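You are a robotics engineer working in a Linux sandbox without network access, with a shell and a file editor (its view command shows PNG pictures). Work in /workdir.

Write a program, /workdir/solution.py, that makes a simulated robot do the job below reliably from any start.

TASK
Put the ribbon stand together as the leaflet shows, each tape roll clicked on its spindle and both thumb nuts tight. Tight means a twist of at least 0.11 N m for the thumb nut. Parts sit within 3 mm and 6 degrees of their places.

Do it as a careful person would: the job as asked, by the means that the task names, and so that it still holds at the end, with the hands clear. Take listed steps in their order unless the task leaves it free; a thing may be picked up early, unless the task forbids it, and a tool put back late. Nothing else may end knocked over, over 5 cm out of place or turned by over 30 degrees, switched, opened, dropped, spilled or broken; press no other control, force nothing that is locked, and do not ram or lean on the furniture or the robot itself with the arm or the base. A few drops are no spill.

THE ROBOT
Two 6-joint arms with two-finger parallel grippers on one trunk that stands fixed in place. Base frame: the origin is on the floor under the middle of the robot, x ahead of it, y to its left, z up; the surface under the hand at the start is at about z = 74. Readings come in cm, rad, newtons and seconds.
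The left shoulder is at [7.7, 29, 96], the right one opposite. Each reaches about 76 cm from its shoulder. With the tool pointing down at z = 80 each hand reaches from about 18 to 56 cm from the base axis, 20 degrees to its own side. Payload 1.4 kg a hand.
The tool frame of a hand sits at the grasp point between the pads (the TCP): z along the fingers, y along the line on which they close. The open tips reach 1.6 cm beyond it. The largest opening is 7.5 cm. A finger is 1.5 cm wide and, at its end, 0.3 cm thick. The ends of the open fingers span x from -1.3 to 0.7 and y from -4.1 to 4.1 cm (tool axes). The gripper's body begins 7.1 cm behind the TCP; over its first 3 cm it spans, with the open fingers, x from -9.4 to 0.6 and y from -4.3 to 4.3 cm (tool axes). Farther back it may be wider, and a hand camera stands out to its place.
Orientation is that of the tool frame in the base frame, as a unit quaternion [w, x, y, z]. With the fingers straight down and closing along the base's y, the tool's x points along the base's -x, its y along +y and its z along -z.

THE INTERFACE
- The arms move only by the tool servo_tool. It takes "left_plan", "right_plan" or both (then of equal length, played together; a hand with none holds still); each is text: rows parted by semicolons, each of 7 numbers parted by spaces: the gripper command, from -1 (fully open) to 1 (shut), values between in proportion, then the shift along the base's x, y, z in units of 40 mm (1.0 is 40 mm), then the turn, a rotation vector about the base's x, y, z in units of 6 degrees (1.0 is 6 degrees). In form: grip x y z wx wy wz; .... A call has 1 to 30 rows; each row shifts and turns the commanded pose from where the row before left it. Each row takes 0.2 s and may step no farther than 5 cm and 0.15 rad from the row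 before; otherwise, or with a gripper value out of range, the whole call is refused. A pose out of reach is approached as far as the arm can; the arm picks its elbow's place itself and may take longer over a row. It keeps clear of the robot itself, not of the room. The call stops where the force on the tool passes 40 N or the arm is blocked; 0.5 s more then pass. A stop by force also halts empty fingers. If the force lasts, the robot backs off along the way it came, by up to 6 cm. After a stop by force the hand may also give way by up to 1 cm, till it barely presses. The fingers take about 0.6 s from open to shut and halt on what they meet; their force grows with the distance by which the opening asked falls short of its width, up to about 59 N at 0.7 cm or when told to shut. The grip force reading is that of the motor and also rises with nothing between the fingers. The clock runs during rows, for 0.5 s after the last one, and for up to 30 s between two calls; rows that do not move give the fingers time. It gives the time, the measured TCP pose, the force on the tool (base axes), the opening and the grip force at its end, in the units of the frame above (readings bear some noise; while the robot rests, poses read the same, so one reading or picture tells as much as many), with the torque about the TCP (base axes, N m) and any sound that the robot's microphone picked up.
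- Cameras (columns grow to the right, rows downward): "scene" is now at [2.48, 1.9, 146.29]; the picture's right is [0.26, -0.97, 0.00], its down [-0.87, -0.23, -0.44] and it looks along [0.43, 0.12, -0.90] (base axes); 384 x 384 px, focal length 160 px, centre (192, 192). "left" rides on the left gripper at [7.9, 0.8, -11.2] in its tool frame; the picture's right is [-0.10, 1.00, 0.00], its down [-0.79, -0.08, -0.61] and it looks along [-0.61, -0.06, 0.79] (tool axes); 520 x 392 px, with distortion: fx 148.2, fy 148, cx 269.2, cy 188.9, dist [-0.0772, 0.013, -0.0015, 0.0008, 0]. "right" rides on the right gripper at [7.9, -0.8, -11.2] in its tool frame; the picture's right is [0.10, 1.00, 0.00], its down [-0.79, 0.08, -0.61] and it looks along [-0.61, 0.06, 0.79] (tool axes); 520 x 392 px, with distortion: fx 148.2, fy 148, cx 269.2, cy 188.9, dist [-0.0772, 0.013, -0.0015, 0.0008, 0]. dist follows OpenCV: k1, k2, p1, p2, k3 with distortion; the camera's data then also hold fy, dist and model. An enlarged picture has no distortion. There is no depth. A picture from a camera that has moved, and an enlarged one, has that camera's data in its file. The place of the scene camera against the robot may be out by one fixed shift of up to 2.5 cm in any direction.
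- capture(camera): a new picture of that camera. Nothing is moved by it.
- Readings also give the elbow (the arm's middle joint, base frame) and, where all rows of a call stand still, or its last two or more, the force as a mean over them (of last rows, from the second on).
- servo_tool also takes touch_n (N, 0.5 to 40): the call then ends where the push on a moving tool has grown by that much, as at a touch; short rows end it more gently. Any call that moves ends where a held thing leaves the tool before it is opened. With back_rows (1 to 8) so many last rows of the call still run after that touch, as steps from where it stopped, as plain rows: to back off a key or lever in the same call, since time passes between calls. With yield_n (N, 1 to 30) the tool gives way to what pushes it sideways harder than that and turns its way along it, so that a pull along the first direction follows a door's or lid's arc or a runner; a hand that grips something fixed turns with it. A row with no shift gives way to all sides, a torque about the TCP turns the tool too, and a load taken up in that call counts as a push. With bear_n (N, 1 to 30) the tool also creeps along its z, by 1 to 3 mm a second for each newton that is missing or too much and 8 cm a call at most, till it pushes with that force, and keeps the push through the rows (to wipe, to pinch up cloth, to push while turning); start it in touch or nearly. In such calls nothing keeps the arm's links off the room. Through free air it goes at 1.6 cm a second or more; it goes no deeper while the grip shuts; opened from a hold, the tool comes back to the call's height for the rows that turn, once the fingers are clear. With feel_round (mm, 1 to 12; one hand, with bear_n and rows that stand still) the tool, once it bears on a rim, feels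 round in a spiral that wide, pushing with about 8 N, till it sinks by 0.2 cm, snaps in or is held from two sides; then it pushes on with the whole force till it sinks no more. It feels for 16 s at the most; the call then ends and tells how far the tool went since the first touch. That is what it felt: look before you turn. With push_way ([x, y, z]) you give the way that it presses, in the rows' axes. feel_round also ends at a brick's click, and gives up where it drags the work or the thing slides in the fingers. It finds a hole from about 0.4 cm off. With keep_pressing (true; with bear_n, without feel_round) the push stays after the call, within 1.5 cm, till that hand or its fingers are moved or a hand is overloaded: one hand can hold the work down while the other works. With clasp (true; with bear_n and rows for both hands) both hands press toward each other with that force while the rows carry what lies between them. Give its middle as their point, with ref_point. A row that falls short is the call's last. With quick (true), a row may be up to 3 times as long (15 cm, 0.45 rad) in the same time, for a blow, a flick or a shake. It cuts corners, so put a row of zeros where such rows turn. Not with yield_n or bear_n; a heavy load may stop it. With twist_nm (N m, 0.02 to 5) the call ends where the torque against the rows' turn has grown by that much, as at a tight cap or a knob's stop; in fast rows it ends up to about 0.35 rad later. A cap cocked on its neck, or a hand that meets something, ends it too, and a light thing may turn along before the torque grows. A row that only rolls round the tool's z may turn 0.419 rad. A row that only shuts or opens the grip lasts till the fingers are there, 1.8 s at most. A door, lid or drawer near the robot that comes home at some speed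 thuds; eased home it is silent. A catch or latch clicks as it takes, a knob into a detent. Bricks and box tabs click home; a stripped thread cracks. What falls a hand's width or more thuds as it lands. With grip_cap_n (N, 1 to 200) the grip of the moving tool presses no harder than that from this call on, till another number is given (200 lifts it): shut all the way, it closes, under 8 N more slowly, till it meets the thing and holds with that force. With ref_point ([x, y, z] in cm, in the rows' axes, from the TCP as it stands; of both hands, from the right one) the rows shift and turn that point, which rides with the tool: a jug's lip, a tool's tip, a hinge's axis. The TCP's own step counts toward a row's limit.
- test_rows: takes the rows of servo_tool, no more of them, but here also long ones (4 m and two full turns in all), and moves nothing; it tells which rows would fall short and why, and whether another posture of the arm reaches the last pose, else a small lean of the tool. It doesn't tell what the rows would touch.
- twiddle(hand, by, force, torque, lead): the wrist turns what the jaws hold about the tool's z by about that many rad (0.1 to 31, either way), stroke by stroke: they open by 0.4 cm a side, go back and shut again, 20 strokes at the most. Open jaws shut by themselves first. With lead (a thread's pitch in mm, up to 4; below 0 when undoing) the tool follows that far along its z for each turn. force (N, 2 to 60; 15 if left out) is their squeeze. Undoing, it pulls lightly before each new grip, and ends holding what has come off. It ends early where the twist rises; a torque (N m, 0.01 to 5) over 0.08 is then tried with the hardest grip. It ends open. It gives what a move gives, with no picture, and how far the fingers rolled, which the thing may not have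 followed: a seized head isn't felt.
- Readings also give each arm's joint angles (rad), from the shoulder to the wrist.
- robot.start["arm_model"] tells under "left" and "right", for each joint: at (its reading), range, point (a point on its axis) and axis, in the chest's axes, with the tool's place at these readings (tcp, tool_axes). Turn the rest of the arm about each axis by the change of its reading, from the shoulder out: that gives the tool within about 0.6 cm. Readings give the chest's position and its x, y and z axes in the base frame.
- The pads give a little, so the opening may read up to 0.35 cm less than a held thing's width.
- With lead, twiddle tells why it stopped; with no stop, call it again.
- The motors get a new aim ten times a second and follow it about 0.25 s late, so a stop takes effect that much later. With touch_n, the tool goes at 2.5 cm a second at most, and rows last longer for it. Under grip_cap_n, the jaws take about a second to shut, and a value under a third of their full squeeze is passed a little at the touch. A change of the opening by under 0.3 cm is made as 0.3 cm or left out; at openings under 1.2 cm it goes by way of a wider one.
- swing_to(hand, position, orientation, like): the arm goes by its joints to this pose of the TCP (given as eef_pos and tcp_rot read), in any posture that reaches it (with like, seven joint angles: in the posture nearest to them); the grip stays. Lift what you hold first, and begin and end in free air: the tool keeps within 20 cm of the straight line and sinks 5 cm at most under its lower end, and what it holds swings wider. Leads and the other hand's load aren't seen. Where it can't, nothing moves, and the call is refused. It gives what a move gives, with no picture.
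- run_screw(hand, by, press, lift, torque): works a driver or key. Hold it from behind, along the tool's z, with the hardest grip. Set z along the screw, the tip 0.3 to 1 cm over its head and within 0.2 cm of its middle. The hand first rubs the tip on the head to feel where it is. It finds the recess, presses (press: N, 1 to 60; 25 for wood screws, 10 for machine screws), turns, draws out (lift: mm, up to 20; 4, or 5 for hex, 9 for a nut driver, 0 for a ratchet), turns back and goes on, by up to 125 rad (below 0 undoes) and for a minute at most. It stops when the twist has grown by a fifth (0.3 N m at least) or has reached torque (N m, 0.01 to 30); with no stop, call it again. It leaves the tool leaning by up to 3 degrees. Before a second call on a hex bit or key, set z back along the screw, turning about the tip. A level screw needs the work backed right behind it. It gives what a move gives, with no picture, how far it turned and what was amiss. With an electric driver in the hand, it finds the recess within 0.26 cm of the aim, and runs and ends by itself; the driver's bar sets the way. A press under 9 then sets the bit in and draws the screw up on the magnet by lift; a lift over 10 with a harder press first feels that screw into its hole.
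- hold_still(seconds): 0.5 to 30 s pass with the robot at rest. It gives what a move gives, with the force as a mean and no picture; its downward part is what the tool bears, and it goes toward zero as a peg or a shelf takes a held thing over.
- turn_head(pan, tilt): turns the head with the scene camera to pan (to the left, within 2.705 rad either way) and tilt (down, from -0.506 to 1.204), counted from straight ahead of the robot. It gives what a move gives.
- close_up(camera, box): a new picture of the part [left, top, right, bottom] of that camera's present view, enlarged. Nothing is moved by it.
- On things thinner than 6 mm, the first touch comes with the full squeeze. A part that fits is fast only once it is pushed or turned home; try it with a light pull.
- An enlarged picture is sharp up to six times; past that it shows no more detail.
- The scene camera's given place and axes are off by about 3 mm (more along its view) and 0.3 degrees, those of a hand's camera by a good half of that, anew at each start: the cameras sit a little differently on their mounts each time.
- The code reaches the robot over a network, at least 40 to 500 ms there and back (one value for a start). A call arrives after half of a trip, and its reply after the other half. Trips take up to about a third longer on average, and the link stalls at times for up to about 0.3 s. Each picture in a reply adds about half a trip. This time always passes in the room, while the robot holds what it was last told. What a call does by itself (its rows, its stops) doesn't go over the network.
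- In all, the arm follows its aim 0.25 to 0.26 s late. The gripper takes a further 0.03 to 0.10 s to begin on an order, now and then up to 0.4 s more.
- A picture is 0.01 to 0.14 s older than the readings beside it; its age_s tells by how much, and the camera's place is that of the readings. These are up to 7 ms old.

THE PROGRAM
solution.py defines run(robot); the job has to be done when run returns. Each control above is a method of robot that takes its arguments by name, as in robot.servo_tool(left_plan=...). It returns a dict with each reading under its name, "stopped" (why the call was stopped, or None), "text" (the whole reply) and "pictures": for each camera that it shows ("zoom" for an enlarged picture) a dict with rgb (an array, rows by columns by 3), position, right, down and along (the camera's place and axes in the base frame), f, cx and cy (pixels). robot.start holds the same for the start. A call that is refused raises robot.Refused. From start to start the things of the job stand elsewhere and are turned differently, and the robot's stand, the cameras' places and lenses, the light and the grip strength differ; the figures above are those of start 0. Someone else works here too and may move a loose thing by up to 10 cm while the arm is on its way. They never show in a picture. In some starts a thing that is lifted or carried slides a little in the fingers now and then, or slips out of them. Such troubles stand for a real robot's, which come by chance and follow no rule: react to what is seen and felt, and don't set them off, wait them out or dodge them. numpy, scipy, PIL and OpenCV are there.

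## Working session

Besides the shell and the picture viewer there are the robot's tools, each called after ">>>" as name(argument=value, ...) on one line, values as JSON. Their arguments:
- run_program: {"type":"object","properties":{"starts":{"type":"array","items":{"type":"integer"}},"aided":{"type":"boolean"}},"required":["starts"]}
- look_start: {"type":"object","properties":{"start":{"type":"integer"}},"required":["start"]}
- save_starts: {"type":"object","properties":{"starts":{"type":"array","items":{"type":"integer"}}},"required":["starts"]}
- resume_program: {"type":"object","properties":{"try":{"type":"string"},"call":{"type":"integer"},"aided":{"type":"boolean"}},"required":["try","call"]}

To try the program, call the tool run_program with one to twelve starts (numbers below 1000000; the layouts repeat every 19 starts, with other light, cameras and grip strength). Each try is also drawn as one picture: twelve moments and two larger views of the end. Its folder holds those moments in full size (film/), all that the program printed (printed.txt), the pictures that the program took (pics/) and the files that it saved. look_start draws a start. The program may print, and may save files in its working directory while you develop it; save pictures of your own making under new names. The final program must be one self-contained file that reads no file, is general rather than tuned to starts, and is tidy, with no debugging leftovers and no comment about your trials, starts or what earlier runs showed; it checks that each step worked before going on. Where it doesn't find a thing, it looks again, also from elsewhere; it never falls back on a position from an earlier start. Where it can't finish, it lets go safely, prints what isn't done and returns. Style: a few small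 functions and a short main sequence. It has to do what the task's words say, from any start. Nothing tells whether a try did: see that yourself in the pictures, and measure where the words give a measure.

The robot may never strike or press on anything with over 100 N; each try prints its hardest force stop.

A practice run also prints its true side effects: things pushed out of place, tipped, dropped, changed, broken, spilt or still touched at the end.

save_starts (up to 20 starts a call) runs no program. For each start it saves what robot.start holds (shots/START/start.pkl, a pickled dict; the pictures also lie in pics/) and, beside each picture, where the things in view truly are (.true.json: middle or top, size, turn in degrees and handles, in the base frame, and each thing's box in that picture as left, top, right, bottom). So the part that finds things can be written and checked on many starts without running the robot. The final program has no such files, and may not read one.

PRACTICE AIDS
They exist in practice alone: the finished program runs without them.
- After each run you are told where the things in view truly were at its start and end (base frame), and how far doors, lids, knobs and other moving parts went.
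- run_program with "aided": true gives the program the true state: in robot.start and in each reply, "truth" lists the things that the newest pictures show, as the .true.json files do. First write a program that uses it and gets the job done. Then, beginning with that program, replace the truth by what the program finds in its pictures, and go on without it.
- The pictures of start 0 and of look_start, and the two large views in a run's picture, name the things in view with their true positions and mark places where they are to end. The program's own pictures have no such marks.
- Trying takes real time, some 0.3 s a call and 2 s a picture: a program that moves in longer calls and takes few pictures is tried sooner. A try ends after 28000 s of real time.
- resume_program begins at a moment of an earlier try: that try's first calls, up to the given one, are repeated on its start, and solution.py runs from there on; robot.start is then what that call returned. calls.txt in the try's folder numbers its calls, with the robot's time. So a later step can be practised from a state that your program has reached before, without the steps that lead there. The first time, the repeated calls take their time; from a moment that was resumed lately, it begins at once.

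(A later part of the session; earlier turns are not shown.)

```bash
cd /workdir; ls runs/003_start17 runs/003_start17/*/; cat runs/003_start17/calls.txt; head -c 2500 runs/003_start17/printed.txt
```

```text
runs/003_start17:
calls.txt
film
film.png
pics
printed.txt
solution.py

runs/003_start17/film/:
00_0s.png
01_0s.png
02_0s.png
03_0s.png
04_0s.png
05_0s.png
06_2s.png
07_2s.png
08_2s.png
09_2s.png
10_2s.png
11_2s.png

runs/003_start17/pics/:
000_left.json
000_left.png
000_right.json
000_right.png
000_scene.json
000_scene.png
001_zoom.json
001_zoom.png
002_zoom.json
002_zoom.png
003_zoom.json
003_zoom.png
004_zoom.json
004_zoom.png
005_zoom.json
005_zoom.png
006_zoom.json
006_zoom.png
007_zoom.json
007_zoom.png
1 0.1 s close_up
2 0.4 s close_up
3 0.7 s close_up
4 1.0 s close_up
5 1.3 s close_up
6 1.6 s close_up
7 1.9 s close_up
t: 0.0
left_eef_pos: [28.48, 42.78, 100.08]
left_tcp_rot: [0.001, -0.001, 1.0, 0.006]
left_force: [0.3, 0.5, -0.1]
left_ft_torque: [-0.01, 0.0, -0.01]
left_grip_width: 7.49
left_gripper_force: 0.1
left_joint angles: [-0.438, 0.093, 0.0, 1.646, 1.396, 1.581, -0.436]
left_elbow: [10.0, 31.9, 122.3]
right_eef_pos: [29.43, -15.78, 98.33]
right_tcp_rot: [0.001, -0.001, 1.0, 0.003]
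right_force: [-0.3, 0.2, 0.6]
right_ft_torque: [0.01, 0.0, 0.02]
right_grip_width: 7.49
right_gripper_force: 0.0
right_joint angles: [0.471, 0.152, 0.0, 1.649, 1.337, 1.567, 0.469]
right_elbow: [11.3, -27.29, 122.11]
chest position: [0.0, 0.01, 96.0]
chest axes: [[1.0, 0.0, 0.0], [0.0, 1.0, 0.0], [0.0, 0.0, 1.0]]
head pan, tilt: [0.056, 1.018]
3.84 times; it has an f, cx and cy of its own
{'zoom': {'position': array([  3.56,   0.46, 147.03]), 'right': array([ 0.0561, -0.9984,  0.    ]), 'down': array([-0.8495, -0.0477, -0.5254]), 'along': array([ 0.5246,  0.0295, -0.8509]), 'f': 705.8, 'cx': 84.5, 'cy': 506.9, 'age_s': 0.019, 'rgb': (384, 384, 3)}}
7.68 times; it has an f, cx and cy of its own
{'zoom': {'position': array([  3.56,   0.46, 147.03]), 'right': array([ 0.0561, -0.9984,  0.    ]), 'down': array([-0.8495, -0.0477, -0.5254]), 'along': array([ 0.5246,  0.0295, -0.8509]), 'f': 1411.6, 'cx': 130.6, 'cy': 948.5, 'age_s': 0.043, 'rgb': (384, 384, 3)}}
7.68 times; it has an f, cx and cy of its own
{'zoom': {'position': array([  3.56,   0.46, 147.03]), 'right': array([ 0.0561, -0.9984,  0.    ]), 'down': array([-0.8495, -0.0477, -0.5254]), 'along': array([ 0.5246,  0.0295, -0.8509]), 'f': 1411.6, 'cx': -176.6, 'cy': 948.5, 'age_s': 0.024, 'rgb': (384, 384, 3)}}
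7.68 times; it has an f, cx and cy of its own
{'zoom': {'position': array([  3.56,   0.46, 147.03]), 'right': array([ 0.0561, -0.9984,  0.    ]), 'down': array([-0.8495, -0.0477, -0.5254]), 'along': array([ 0.5246,  0.0295, -0.8509]), 'f': 1411.6, 'cx': 130.6, 'cy': 718.1, 'age_s': 0.015, 'rgb': (384, 384, 3)}}
7.68 times; it has an f, cx and cy of its own
{'zoom': {'position': array([  3.56,   0.46, 147.03]), 'right': array([ 0.0561, -0.9984,  0.    ]), 'down': array([-0.8495, -0.0477, -0.5254]), 'along': array([ 0.5246,  0.0295, -0.8509]), 'f': 1411.6, 'cx': -176.6, 'cy': 718.1, 'age_s': 0.039, 'rgb': (384, 384, 3)}}
6.40 times; it has an f, cx and cy of its own
{'zoom': {'position': array([  3.56,   0.46, 147.03]), 'right': array([ 0.0561, -0.9984,  0.    ]), 'down': array([-0.8495, -0.0477, -0.5254]), 'along': array([ 0.5
```

View /workdir/runs/003_start17/film.png

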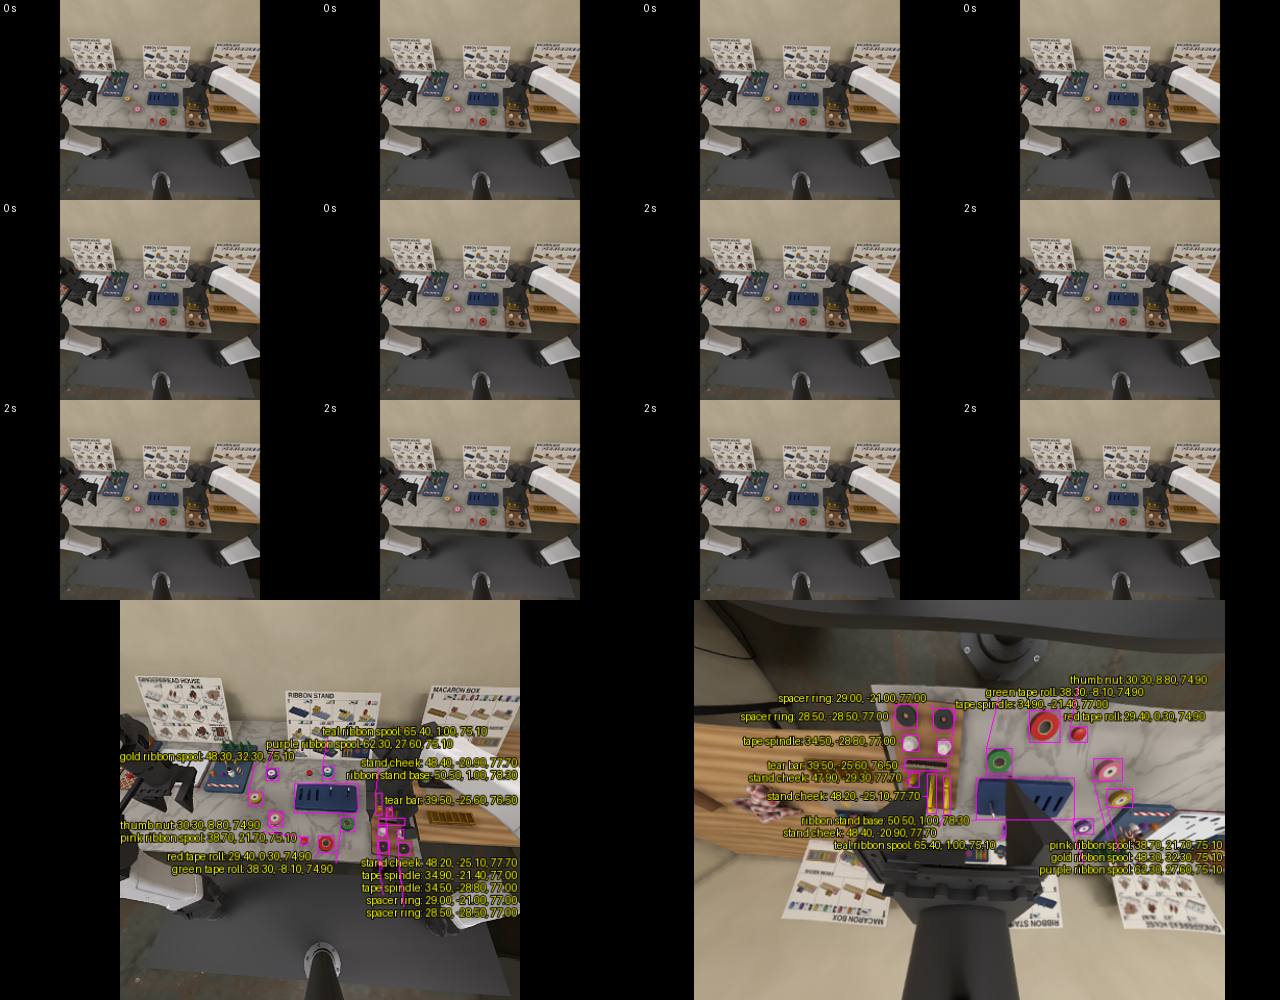

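```bash
cd /workdir; python3 -c "
import cv2, numpy as np
r=lambda i:cv2.resize(cv2.imread(f'runs/003_start17/pics/00{i}_zoom.png'),None,fx=2,fy=2,interpolation=cv2.INTER_CUBIC)
cv2.imwrite('tmp/a.png',np.vstack([np.hstack([r(2),r(3)]),np.hstack([r(4),r(5)])]))
cv2.imwrite('tmp/b.png',np.hstack([r(6),r(7)]))
"
```

```text
(no output)
```

View /workdir/tmp/a.png

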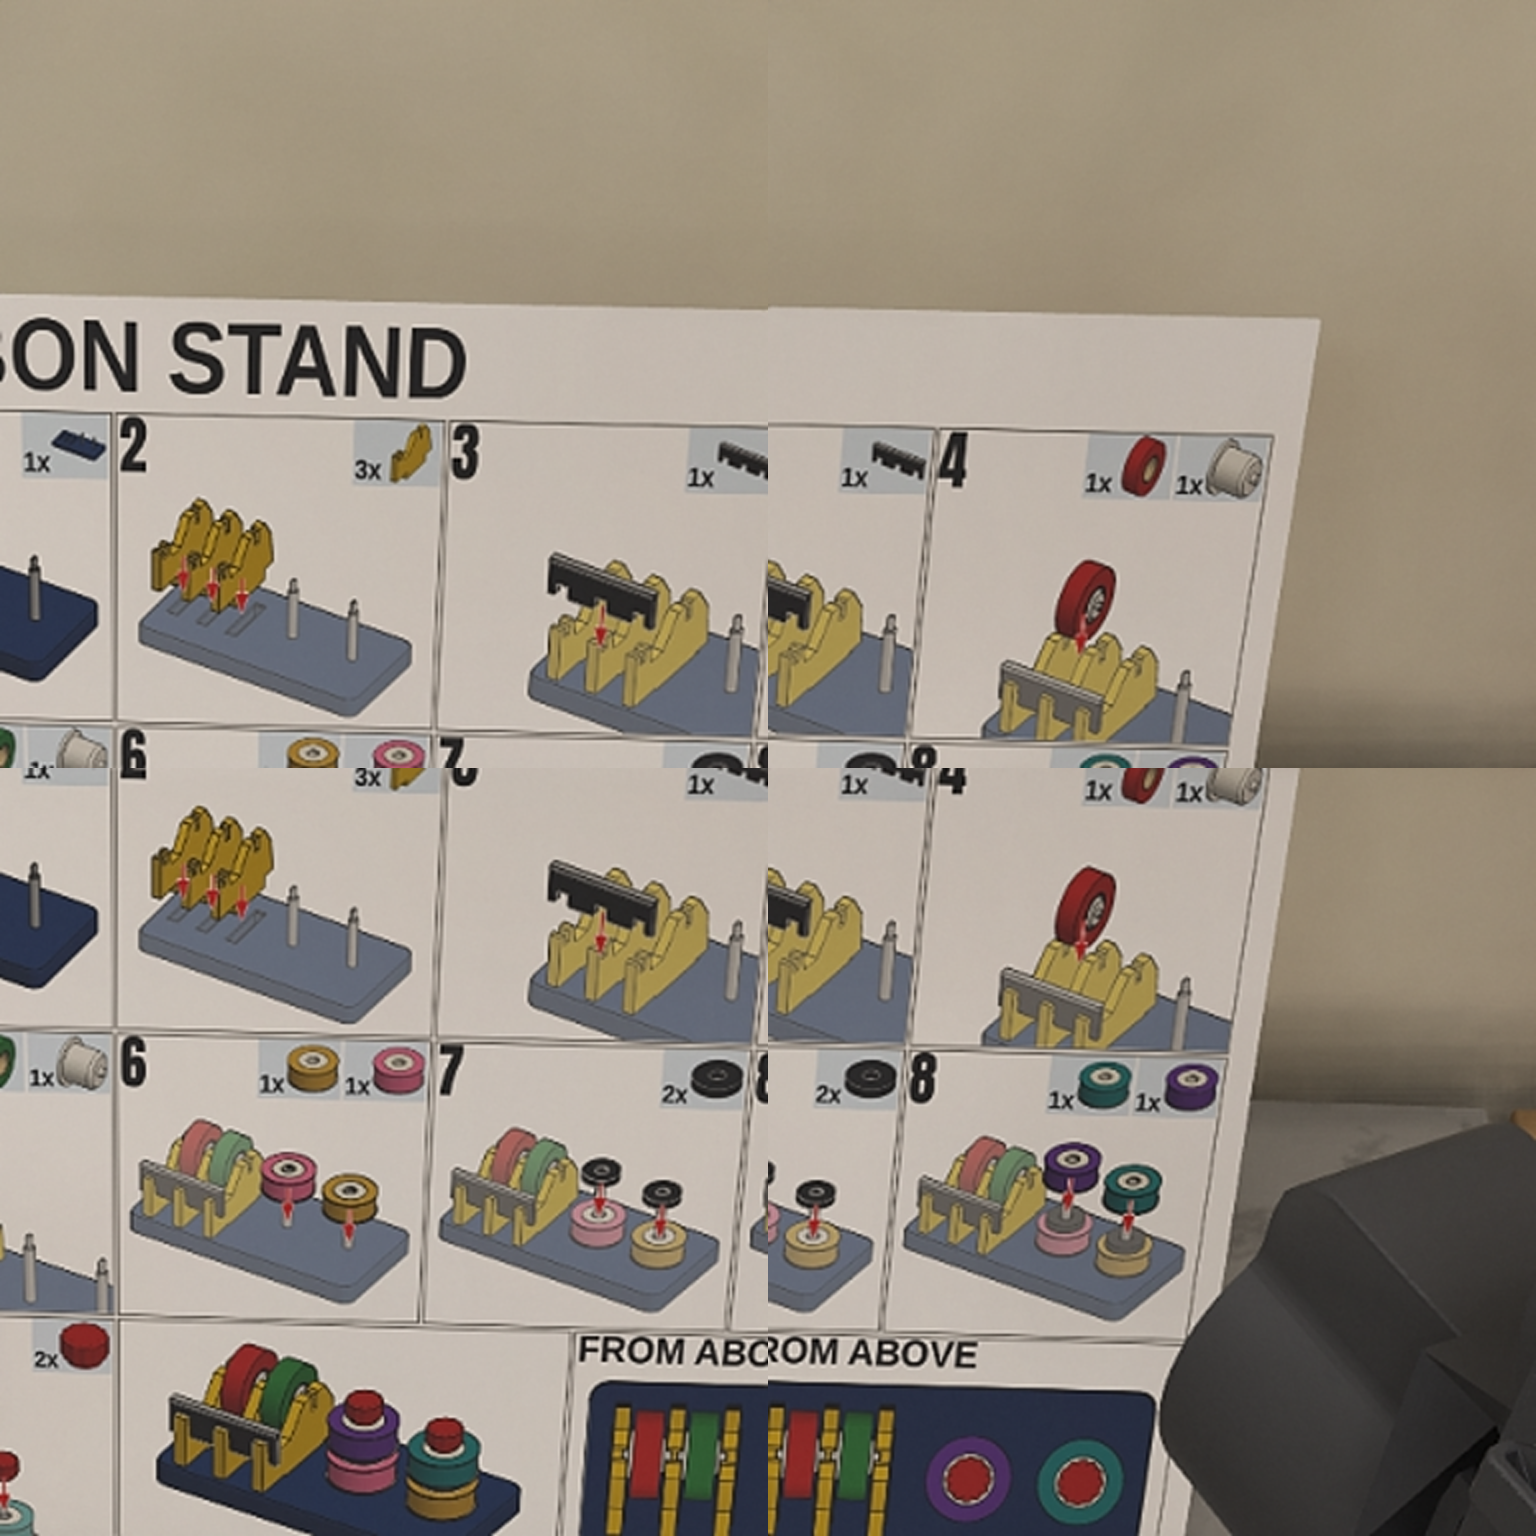

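View /workdir/tmp/b.png

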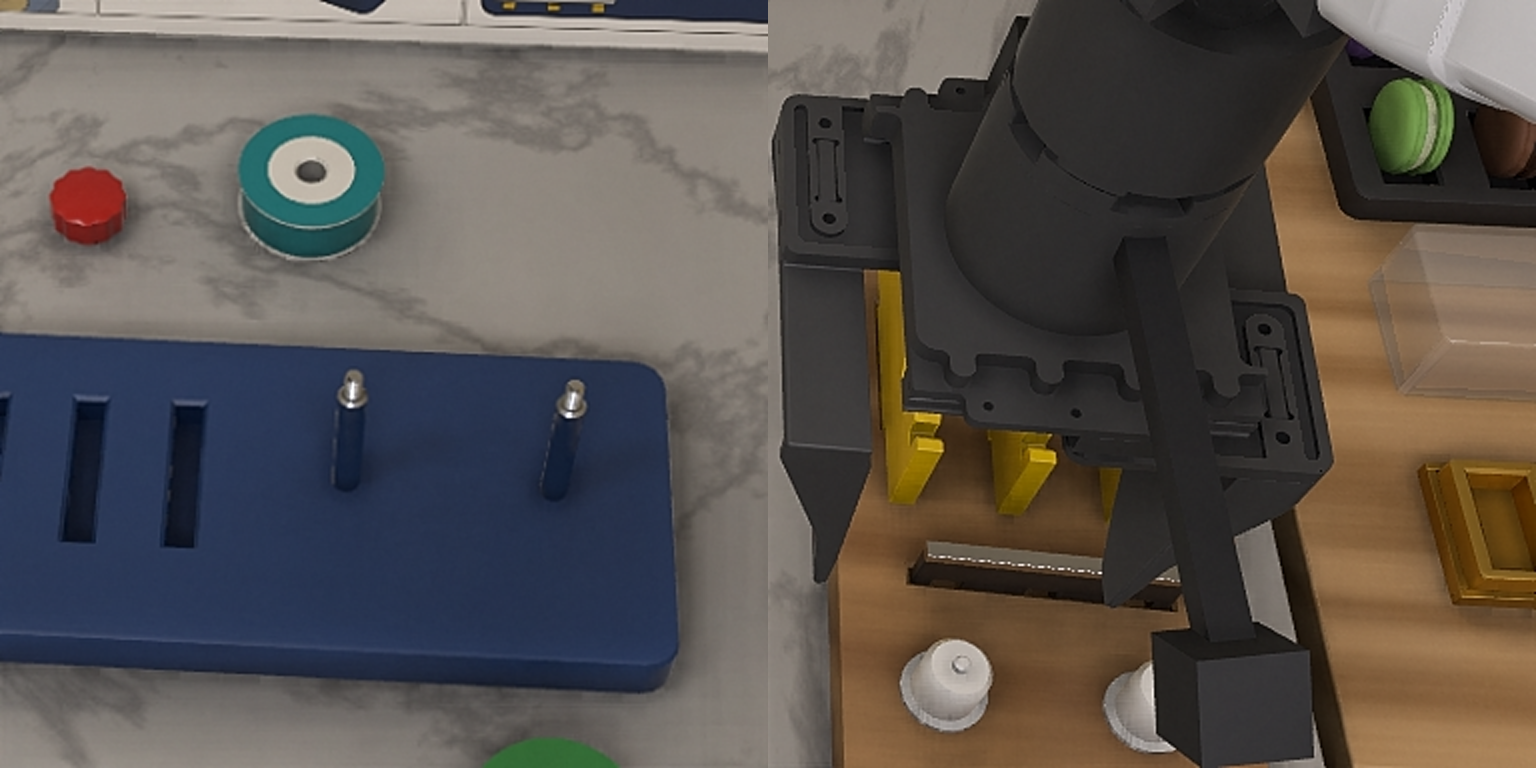

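```bash
cd /workdir; cat > solution.py <<'E'
import numpy as np, os, pickle, time
from scipy.spatial.transform import Rotation as Rot
LOG=[]
def rot(r,h): q=r[h+'_tcp_rot']; return Rot.from_quat([q[1],q[2],q[3],q[0]]).as_matrix()
def down(yaw=0,pitch=0):
    return Rot.from_euler('z',yaw,degrees=True).as_matrix()@Rot.from_euler('y',-pitch,degrees=True).as_matrix()@np.diag([-1.,1,-1])
def run(robot):
    print(os.getcwd(), os.listdir('.'), os.path.exists('/workdir/tmp'))
    st=robot.start
    cmd={h:(np.array(st[h+'_eef_pos']),rot(st,h)) for h in('left','right')}
    def go(h,p,R,g=-1,hold=2):
        p0,R0=cmd[h]; d=np.array(p)-p0; w=Rot.from_matrix(R@R0.T).as_rotvec()
        n=int(max(1,np.ceil(np.linalg.norm(d)/3),np.ceil(np.linalg.norm(w)/0.12)))
        row=' '.join(f'{v:.5f}' for v in [g,*(d/n/4),*(np.degrees(w)/n/6)])
        t=time.time()
        r=robot.servo_tool(**{h+'_plan':';'.join([row]*n+[f'{g} 0 0 0 0 0 0']*hold)})
        cmd[h]=(np.array(p,float),R)
        print('go',p,'err',np.round(np.array(r[h+'_eef_pos'])-p,2),np.round(np.degrees(Rot.from_matrix(rot(r,h)@R.T).as_rotvec()),2),r['stopped'],list(r['pictures']),r['t'],round(time.time()-t,2))
        LOG.append(r)
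        return r
    def zoom(c,b):
        t=time.time(); r=robot.close_up(camera=c,box=b); LOG.append(r); print(r['text'],r['pictures']['zoom']['rgb'].shape,round(time.time()-t,2))
    r=go('right',[25,-45,100],down())
    print(r['text'])
    for k in range(3): go('right',[25,-45,100],down())
    zoom('scene',[160,80,250,150]); zoom('scene',[160,88,210,138]); zoom('scene',[245,160,305,220]);zoom('scene',[160,150,230,220])
    go('right',[45,-25,92],down())
    r=robot.capture(camera='right'); LOG.append(r); print(r['text'],list(r['pictures']))
    zoom('right',[170,50,370,250])
    go('right',[34,-25,88],down())
    zoom('right',[170,50,370,250])
    go('right',[44,-25,90],down(90))
    go('right',[47,-14,86],down(-90+180))
    zoom('right',[170,50,370,250])
    go('right',[47,-30,90],down(90))
    go('right',[47,-30,84],down(90,30))
    zoom('right',[170,50,370,250])
    zoom('right',[120,0,420,300])
    go('right',[40,-25,95],down(0))
    go('right',[40,-25,95],down(0),g=1,hold=5)
    zoom('right',[170,50,370,250])
    pickle.dump(LOG,open('log.pkl','wb'))
E
```

```text
(no output)
```

>>> run_program(starts=[17], aided=true)

```text
start 17: the program ran to its end; ended at 32 s after 23 calls; force stops 0; side effects: none; picture: runs/004_start17/film.png
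truly, at the start (base frame, cm): ribbon stand base middle [50.5, 1.0, 78.3], turned -90.0 degrees; stand cheek middle [48.4, -20.9, 77.7], turned -93.0 degrees; stand cheek middle [48.2, -25.1, 77.7], turned -93.0 degrees; stand cheek middle [47.9, -29.3, 77.7], turned -93.0 degrees; tear bar middle [39.5, -25.6, 76.5], turned -93.0 degrees; tape spindle middle [34.9, -21.4, 77.0], turned -93.0 degrees; tape spindle middle [34.5, -28.8, 77.0], turned -93.0 degrees; pink ribbon spool middle [38.7, 21.7, 75.1], turned -65.0 degrees; gold ribbon spool middle [48.3, 32.3, 75.1], turned -154.0 degrees; purple ribbon spool middle [62.3, 27.6, 75.1], turned -145.0 degrees; teal ribbon spool middle [65.4, 1.0, 75.1], turned -44.0 degrees; spacer ring middle [29.0, -21.0, 77.0], turned -93.0 degrees; spacer ring middle [28.5, -28.5, 77.0], turned -93.0 degrees; red tape roll middle [29.4, 0.3, 74.9], turned 20.0 degrees; green tape roll middle [38.3, -8.1, 74.9], turned 12.0 degrees; thumb nut middle [30.3, 8.8, 74.9], turned 142.0 degrees
truly, at the end (base frame, cm): ribbon stand base middle [50.5, 1.0, 78.3], turned -90.0 degrees; stand cheek middle [48.4, -20.9, 77.7], turned -93.0 degrees; stand cheek middle [48.2, -25.1, 77.7], turned -93.0 degrees; stand cheek middle [47.9, -29.3, 77.7], turned -93.0 degrees; tear bar middle [39.5, -25.6, 76.5], turned -93.0 degrees; tape spindle middle [34.9, -21.4, 77.0], turned -93.0 degrees; tape spindle middle [34.5, -28.8, 77.0], turned -93.0 degrees; pink ribbon spool middle [38.7, 21.7, 75.1], turned -65.0 degrees; gold ribbon spool middle [48.3, 32.3, 75.1], turned -154.0 degrees; purple ribbon spool middle [62.3, 27.6, 75.1], turned -145.0 degrees; teal ribbon spool middle [65.4, 1.0, 75.1], turned -44.0 degrees; spacer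 ring middle [29.0, -21.0, 77.0], turned -93.0 degrees; spacer ring middle [28.5, -28.5, 77.0], turned -93.0 degrees; red tape roll middle [29.4, 0.3, 74.9], turned 20.0 degrees; green tape roll middle [38.3, -8.1, 74.9], turned 12.0 degrees; thumb nut middle [30.3, 8.8, 74.9], turned 142.0 degrees
'printed.txt', 'pics'] True
go [25, -45, 100] err [-0.01 -0.05 -0.01] [-0.34  0.11 -0.11] None [] 3.0 1.33
t: 3.0
left_eef_pos: [28.48, 42.77, 100.08]
left_tcp_rot: [0.001, -0.001, 1.0, 0.006]
left_force: [0.5, 0.1, -0.6]
left_mean force: [-0.09, 0.52, -0.21]
left_ft_torque: [0.02, 0.03, 0.01]
left_grip_width: 7.49
left_gripper_force: 0.0
left_joint angles: [-0.438, 0.093, 0.0, 1.646, 1.396, 1.581, -0.436]
left_elbow: [10.0, 31.9, 122.3]
right_eef_pos: [24.99, -45.05, 99.99]
right_tcp_rot: [-0.001, 0.001, 1.0, -0.003]
right_force: [-0.2, 1.0, -1.9]
right_mean force: [-1.86, 1.47, -1.42]
right_ft_torque: [-0.01, 0.01, -0.01]
right_grip_width: 7.49
right_gripper_force: 0.1
right_joint angles: [-0.569, 0.023, 0.0, 1.724, 1.391, 1.578, -0.565]
right_elbow: [8.21, -31.4, 122.41]
right joints allow a turn about the tool's z of: [2.793, -1.396]
chest position: [0.0, 0.01, 96.0]
chest axes: [[1.0, 0.0, 0.0], [0.0, 1.0, 0.0], [0.0, 0.0, 1.0]]
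head pan, tilt: [0.056, 1.018]
go [25, -45, 100] err [ 0.   -0.05 -0.01] [-0.34  0.11 -0.11] None [] 4.3 0.54
go [25, -45, 100] err [ 0.   -0.05 -0.01] [-0.34  0.11 -0.11] None [] 5.6 0.52
go [25, -45, 100] err [ 0.   -0.05 -0.01] [-0.34  0.11 -0.11] None [] 6.9 0.62
4.27 times; it has an f, cx and cy of its own (384, 384, 3) 0.3
7.68 times; it has an f, cx and cy of its own (384, 384, 3) 0.33
6.40 times; it has an f, cx and cy of its own (384, 384, 3) 0.35
5.49 times; it has an f, cx and cy of its own (384, 384, 3) 0.31
go [45, -25, 92] err [0.2  0.02 0.33] [ 0.46 -0.23  0.11] None [] 11.1 1.34
taken ['right']
1.81 times; it has an f, cx and cy of its own (392, 520, 3) 0.44
go [34, -25, 88] err [ 0.08  0.   -0.23] [0.46 0.34 0.  ] None [] 13.6 0.8
1.81 times; it has an f, cx and cy of its own (392, 520, 3) 0.4
go [44, -25, 90] err [ 0.01 -0.03 -0.03] [-0.   -0.16 -0.4 ] None [] 17.8 1.62
go [47, -14, 86] err [-0.15  0.06 -0.04] [ 0.24 -0.08  0.  ] None [] 19.9 1.0
1.81 times; it has an f, cx and cy of its own (392, 520, 3) 0.49
go [47, -30, 90] err [ 0.25  0.36 -0.07] [-0.16  0.   -0.32] None [] 22.5 0.98
go [47, -30, 84] err [0.06 0.12 0.14] [-0.26 -0.1   0.06] None [] 24.6 0.93
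1.81 times; it has an f, cx and cy of its own (392, 520, 3) 0.66
1.16 times; it has an f, cx and cy of its own (392, 520, 3) 0.51
go [40, -25, 95] err [ 0.02  0.06 -0.02] [ 0.34 -0.46  0.23] None [] 29.0 1.7
go [40, -25, 95] err [-0.01  0.07 -0.03] [ 0.11 -0.11  0.  ] None [] 31.3 0.95
1.81 times; it has an f, cx and cy of its own (392, 520, 3) 0.48
```

```bash
cd /workdir; head -3 runs/004_start17/printed.txt; ls runs/004_start17/ runs/004_start17/pics; cat > tmp/mont.py <<'E'
import sys, cv2, numpy as np
# usage: mont.py out cols scale files...
out,cols,scale=sys.argv[1],int(sys.argv[2]),float(sys.argv[3])
ims=[]
for f in sys.argv[4:]:
    im=cv2.imread(f)
    im=cv2.resize(im,None,fx=scale,fy=scale,interpolation=cv2.INTER_CUBIC if scale>1 else cv2.INTER_AREA)
    cv2.putText(im,f.split('/')[-1][:-4],(3,14),0,0.5,(0,255,255),1)
    ims.append(im)
H=max(i.shape[0] for i in ims);W=max(i.shape[1] for i in ims)
ims=[cv2.copyMakeBorder(i,0,H-i.shape[0],0,W-i.shape[1],cv2.BORDER_CONSTANT) for i in ims]
while len(ims)%cols: ims.append(ims[0]*0)
cv2.imwrite(out,np.vstack([np.hstack(ims[k:k+cols]) for k in range(0,len(ims),cols)]))
E
cd runs/004_start17/pics; python3 /workdir/tmp/mont.py /workdir/tmp/a.png 2 2 $(ls *zoom.png | head -4);  python3 /workdir/tmp/mont.py /workdir/tmp/b.png 2 1.6 $(ls *zoom.png | tail -6)
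```

```text
/workdir/runs/004_start17 ['.link', 'solution.py', 'printed.txt', 'pics'] True
go [25, -45, 100] err [-0.01 -0.05 -0.01] [-0.34  0.11 -0.11] None [] 3.0 1.33
t: 3.0
runs/004_start17/:
calls.txt
film
film.png
log.pkl
pics
printed.txt
solution.py

runs/004_start17/pics:
000_left.json
000_left.png
000_right.json
000_right.png
000_scene.json
000_scene.png
006_zoom.json
006_zoom.png
007_zoom.json
007_zoom.png
008_zoom.json
008_zoom.png
009_zoom.json
009_zoom.png
012_right.json
012_right.png
013_zoom.json
013_zoom.png
015_zoom.json
015_zoom.png
019_zoom.json
019_zoom.png
023_zoom.json
023_zoom.png
024_zoom.json
024_zoom.png
028_zoom.json
028_zoom.png
```

View /workdir/tmp/a.png

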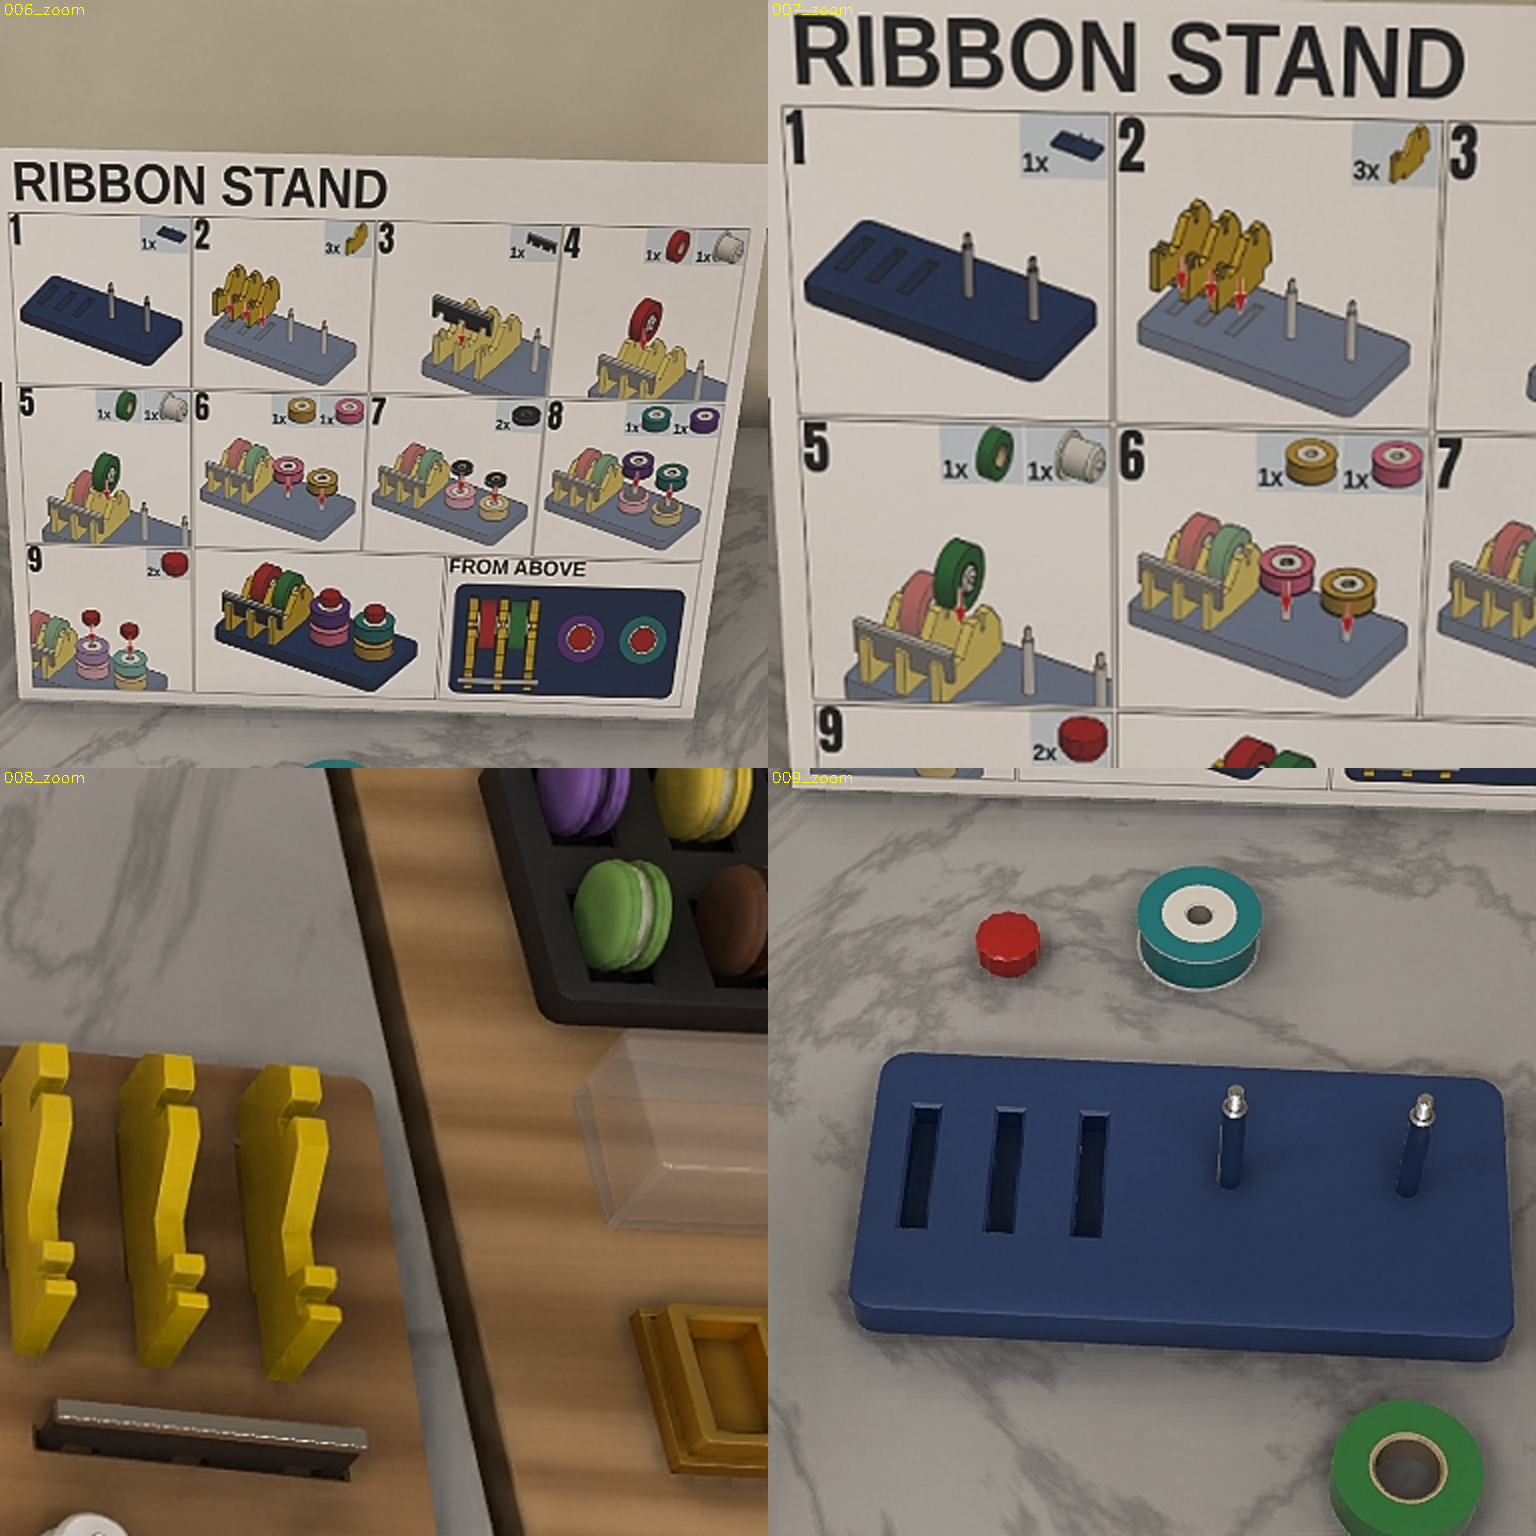

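View /workdir/tmp/b.png

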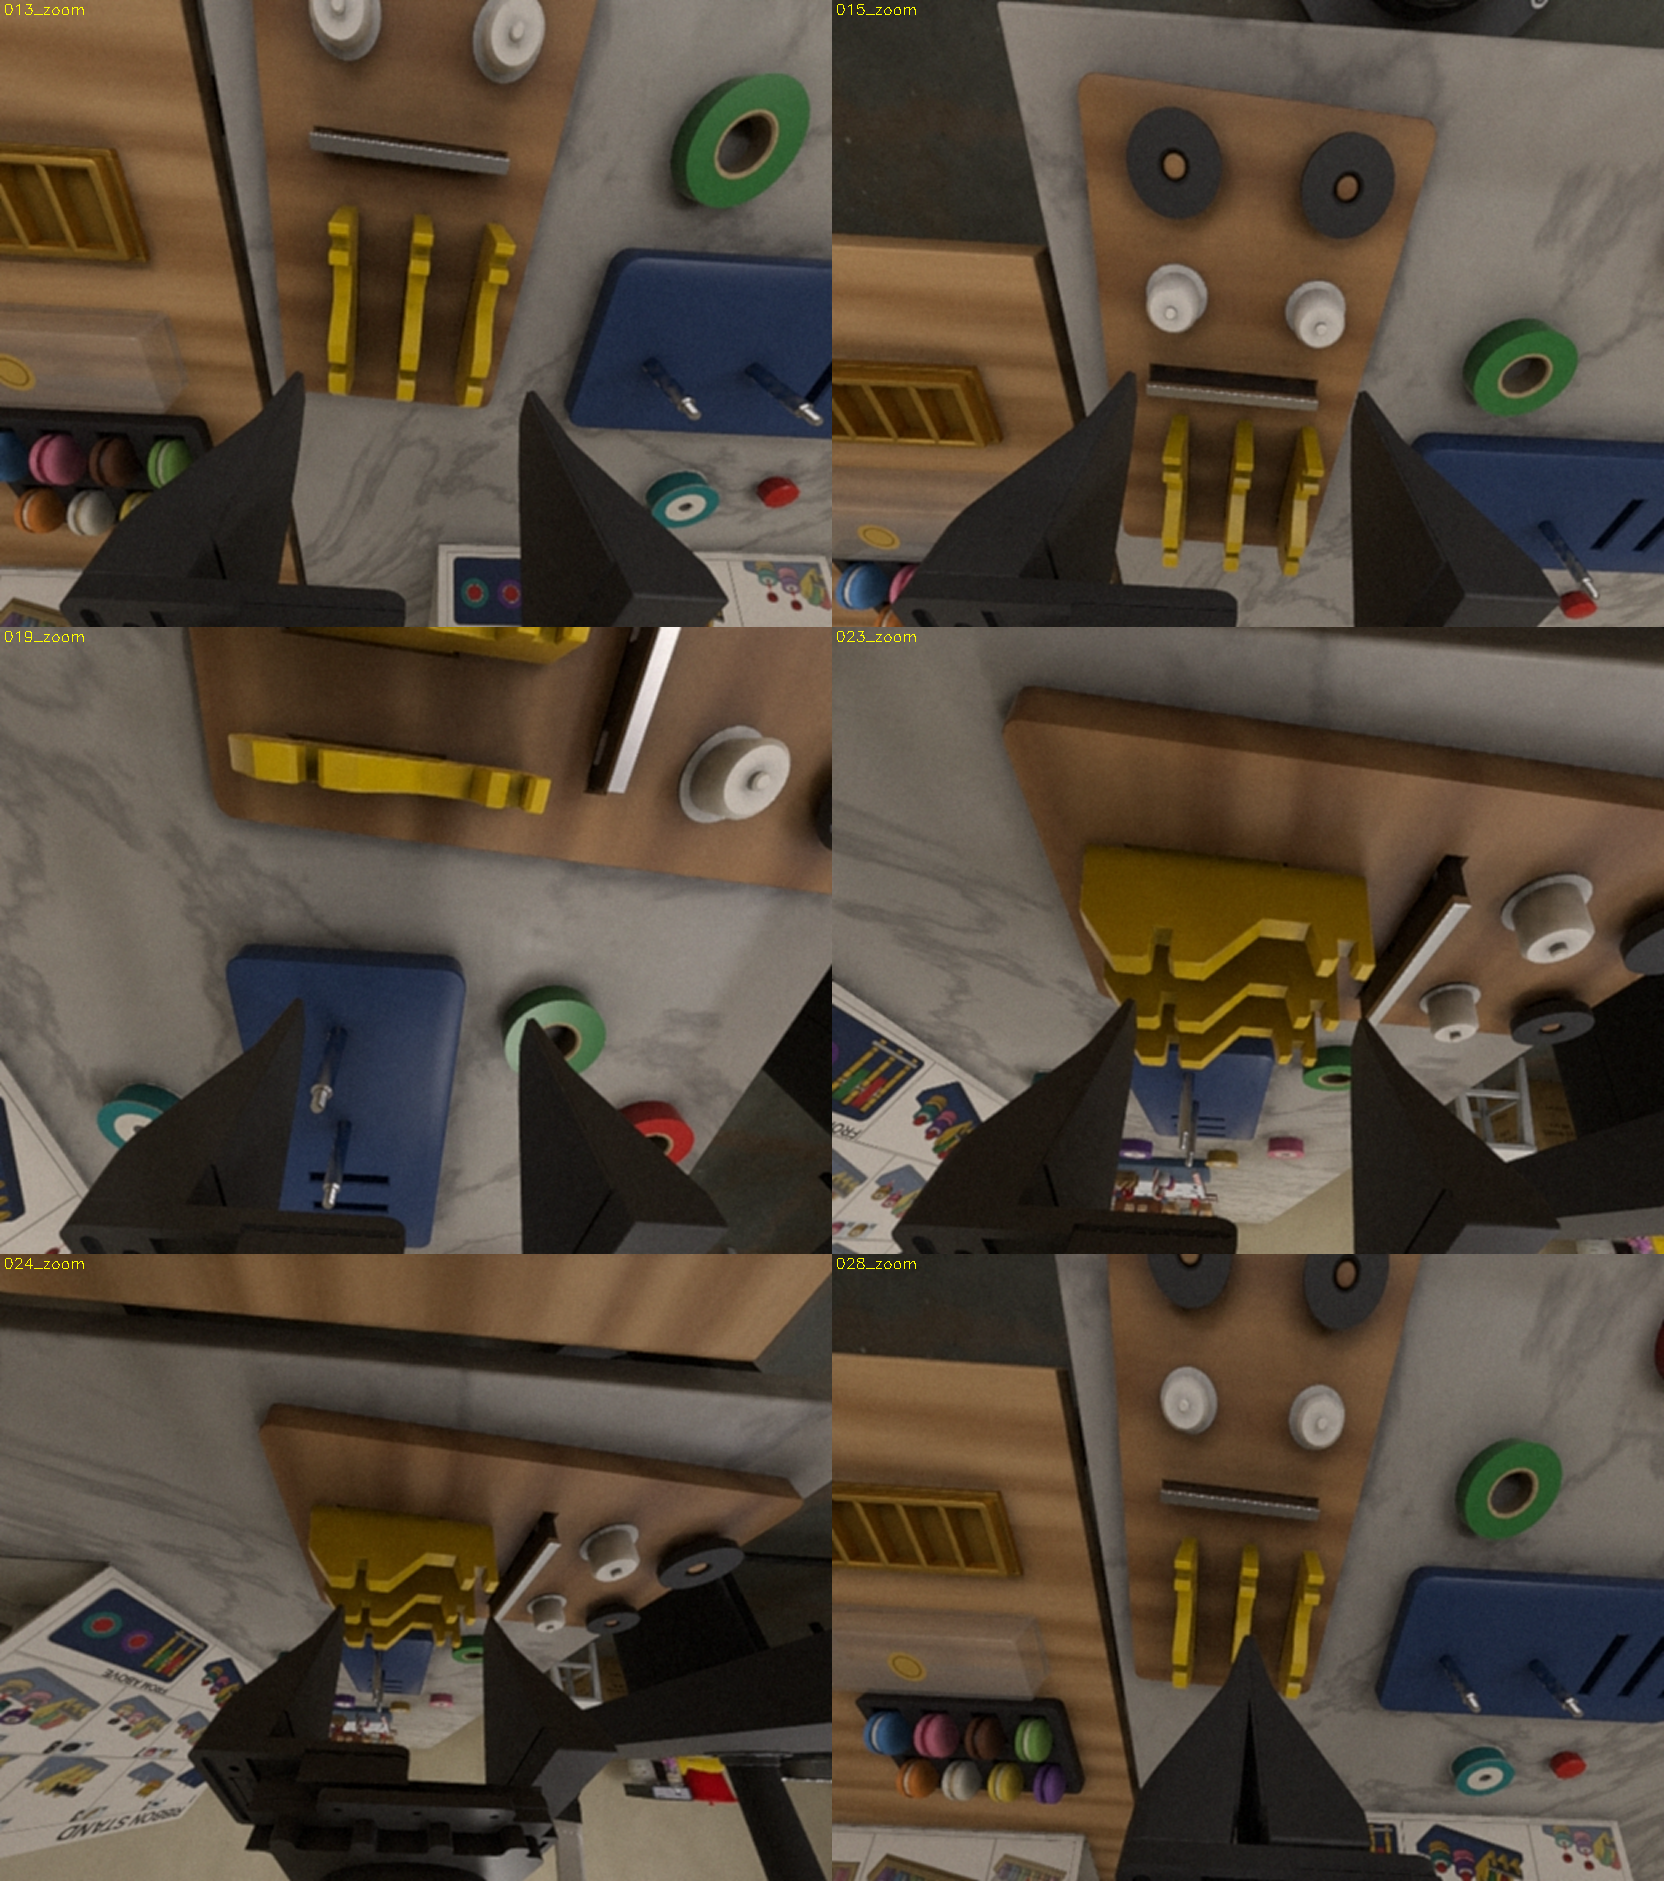

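```bash
cd /workdir; mkdir -p dev; cat > dev/dl.py <<'E'
"""Development helpers (not part of the final program)."""
import numpy as np, pickle, time
from scipy.spatial.transform import Rotation as Rot
def rot(r,h): q=r[h+'_tcp_rot']; return Rot.from_quat([q[1],q[2],q[3],q[0]]).as_matrix()
def Rz(d): return Rot.from_euler('z',d,degrees=True).as_matrix()
def Ry(d): return Rot.from_euler('y',d,degrees=True).as_matrix()
def Rx(d): return Rot.from_euler('x',d,degrees=True).as_matrix()
def down(yaw=0,pitch=0,roll=0): return Rz(yaw)@Ry(-pitch)@Rx(roll)@np.diag([-1.,1,-1])
class D:
    def __init__(s,robot):
        s.robot=robot; s.st=s.last=robot.start; s.LOG=[]
        s.cmd={h:(np.array(s.st[h+'_eef_pos']),rot(s.st,h)) for h in('left','right')}
        s.g={h:(-1 if s.st[h+'_grip_width']>7 else 1) for h in ('left','right')}
    def go(s,h,p,R=None,g=None,hold=2,step=3,quiet=False,**kw):
        p0,R0=s.cmd[h]
        if R is None: R=R0
        if g is None: g=s.g[h]
        s.g[h]=g
        p=np.array(p,float); d=p-p0; w=Rot.from_matrix(R@R0.T).as_rotvec()
        n=int(max(1,np.ceil(np.linalg.norm(d)/step),np.ceil(np.linalg.norm(w)/0.13)))
        row=' '.join(f'{v:.5f}' for v in [g,*(d/n/4),*(np.degrees(w)/n/6)])
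        rows=[row]*n+[f'{g} 0 0 0 0 0 0']*hold
        for k in range(0,len(rows),30):
            r=s.robot.servo_tool(**{h+'_plan':';'.join(rows[k:k+30])},**kw)
            if r['stopped']: break
        s.cmd[h]=(p,R); s.last=r
        if r['stopped']: s.cmd[h]=(np.array(r[h+'_eef_pos']),rot(r,h))
        if not quiet: print('go',h,np.round(p,2),'err',np.round(np.array(r[h+'_eef_pos'])-p,2),np.round(np.degrees(Rot.from_matrix(rot(r,h)@R.T).as_rotvec()),2),r['stopped'],'w',r[h+'_grip_width'],'F',r[h+'_force'],r['t'])
        return r
    def grip(s,h,g,**kw): return s.go(h,s.cmd[h][0],g=g,hold=2,**kw)
    def zoom(s,c,b,tag=''):
        r=s.robot.close_up(camera=c,box=[int(v) for v in b]); p=r['pictures']['zoom']; s.LOG.append(dict(tag=tag,cam=c,pic=p,state={k:v for k,v in s.last.items() if k!='pictures'},truth=r.get('truth'))); return p
    def cap(s,c,tag=''):
        r=s.robot.capture(camera=c); p=r['pictures'][c]; s.LOG.append(dict(tag=tag,cam=c,pic=p,state={k:v for k,v in s.last.items() if k!='pictures'},truth=r.get('truth'))); return p
    def save(s): pickle.dump(s.LOG,open('log.pkl','wb'))
def proj(p,X):
    d=np.asarray(X,float)-p['position']; z=d@p['along']
    return np.stack([p['cx']+p['f']*(d@p['right'])/z,p['cy']+p.get('fy',p['f'])*(d@p['down'])/z],-1)
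def back(p,uv,z):
    uv=np.asarray(uv,float)
    d=p['along']+np.multiply.outer((uv[...,0]-p['cx'])/p['f'],p['right'])+np.multiply.outer((uv[...,1]-p['cy'])/p.get('fy',p['f']),p['down'])
    return p['position']+d*((z-p['position'][2])/d[...,2])[...,None]
def box_at(p,X,half):
    u,v=proj(p,X); return [u-half,v-half,u+half,v+half]
E
cat > solution.py <<'E'
import sys; sys.path.insert(0,'/workdir/dev')
from dl import *
def run(robot):
    d=D(robot)
    d.go('left',[22,50,100],down())
    d.go('right',[22,-50,100],down())
    r=robot.turn_head(pan=0.05,tilt=1.1); d.last=r
    print(list(r['pictures']))
    p=d.cap('scene','full')
    b=[t for t in robot.start['truth'] if 'base' in t['name']][0]
    d.zoom('scene',box_at(p,[48,5,75],80),'mid')
    for x in (32,62):
        for y in (30,3,-24):
            d.zoom('scene',box_at(p,[x,y,75],42),'tile')
    d.zoom('scene',box_at(p,[b['centre'][0]+26,b['centre'][1]-3,86],48),'leaf')
    d.save()
E
```

```text
(no output)
```

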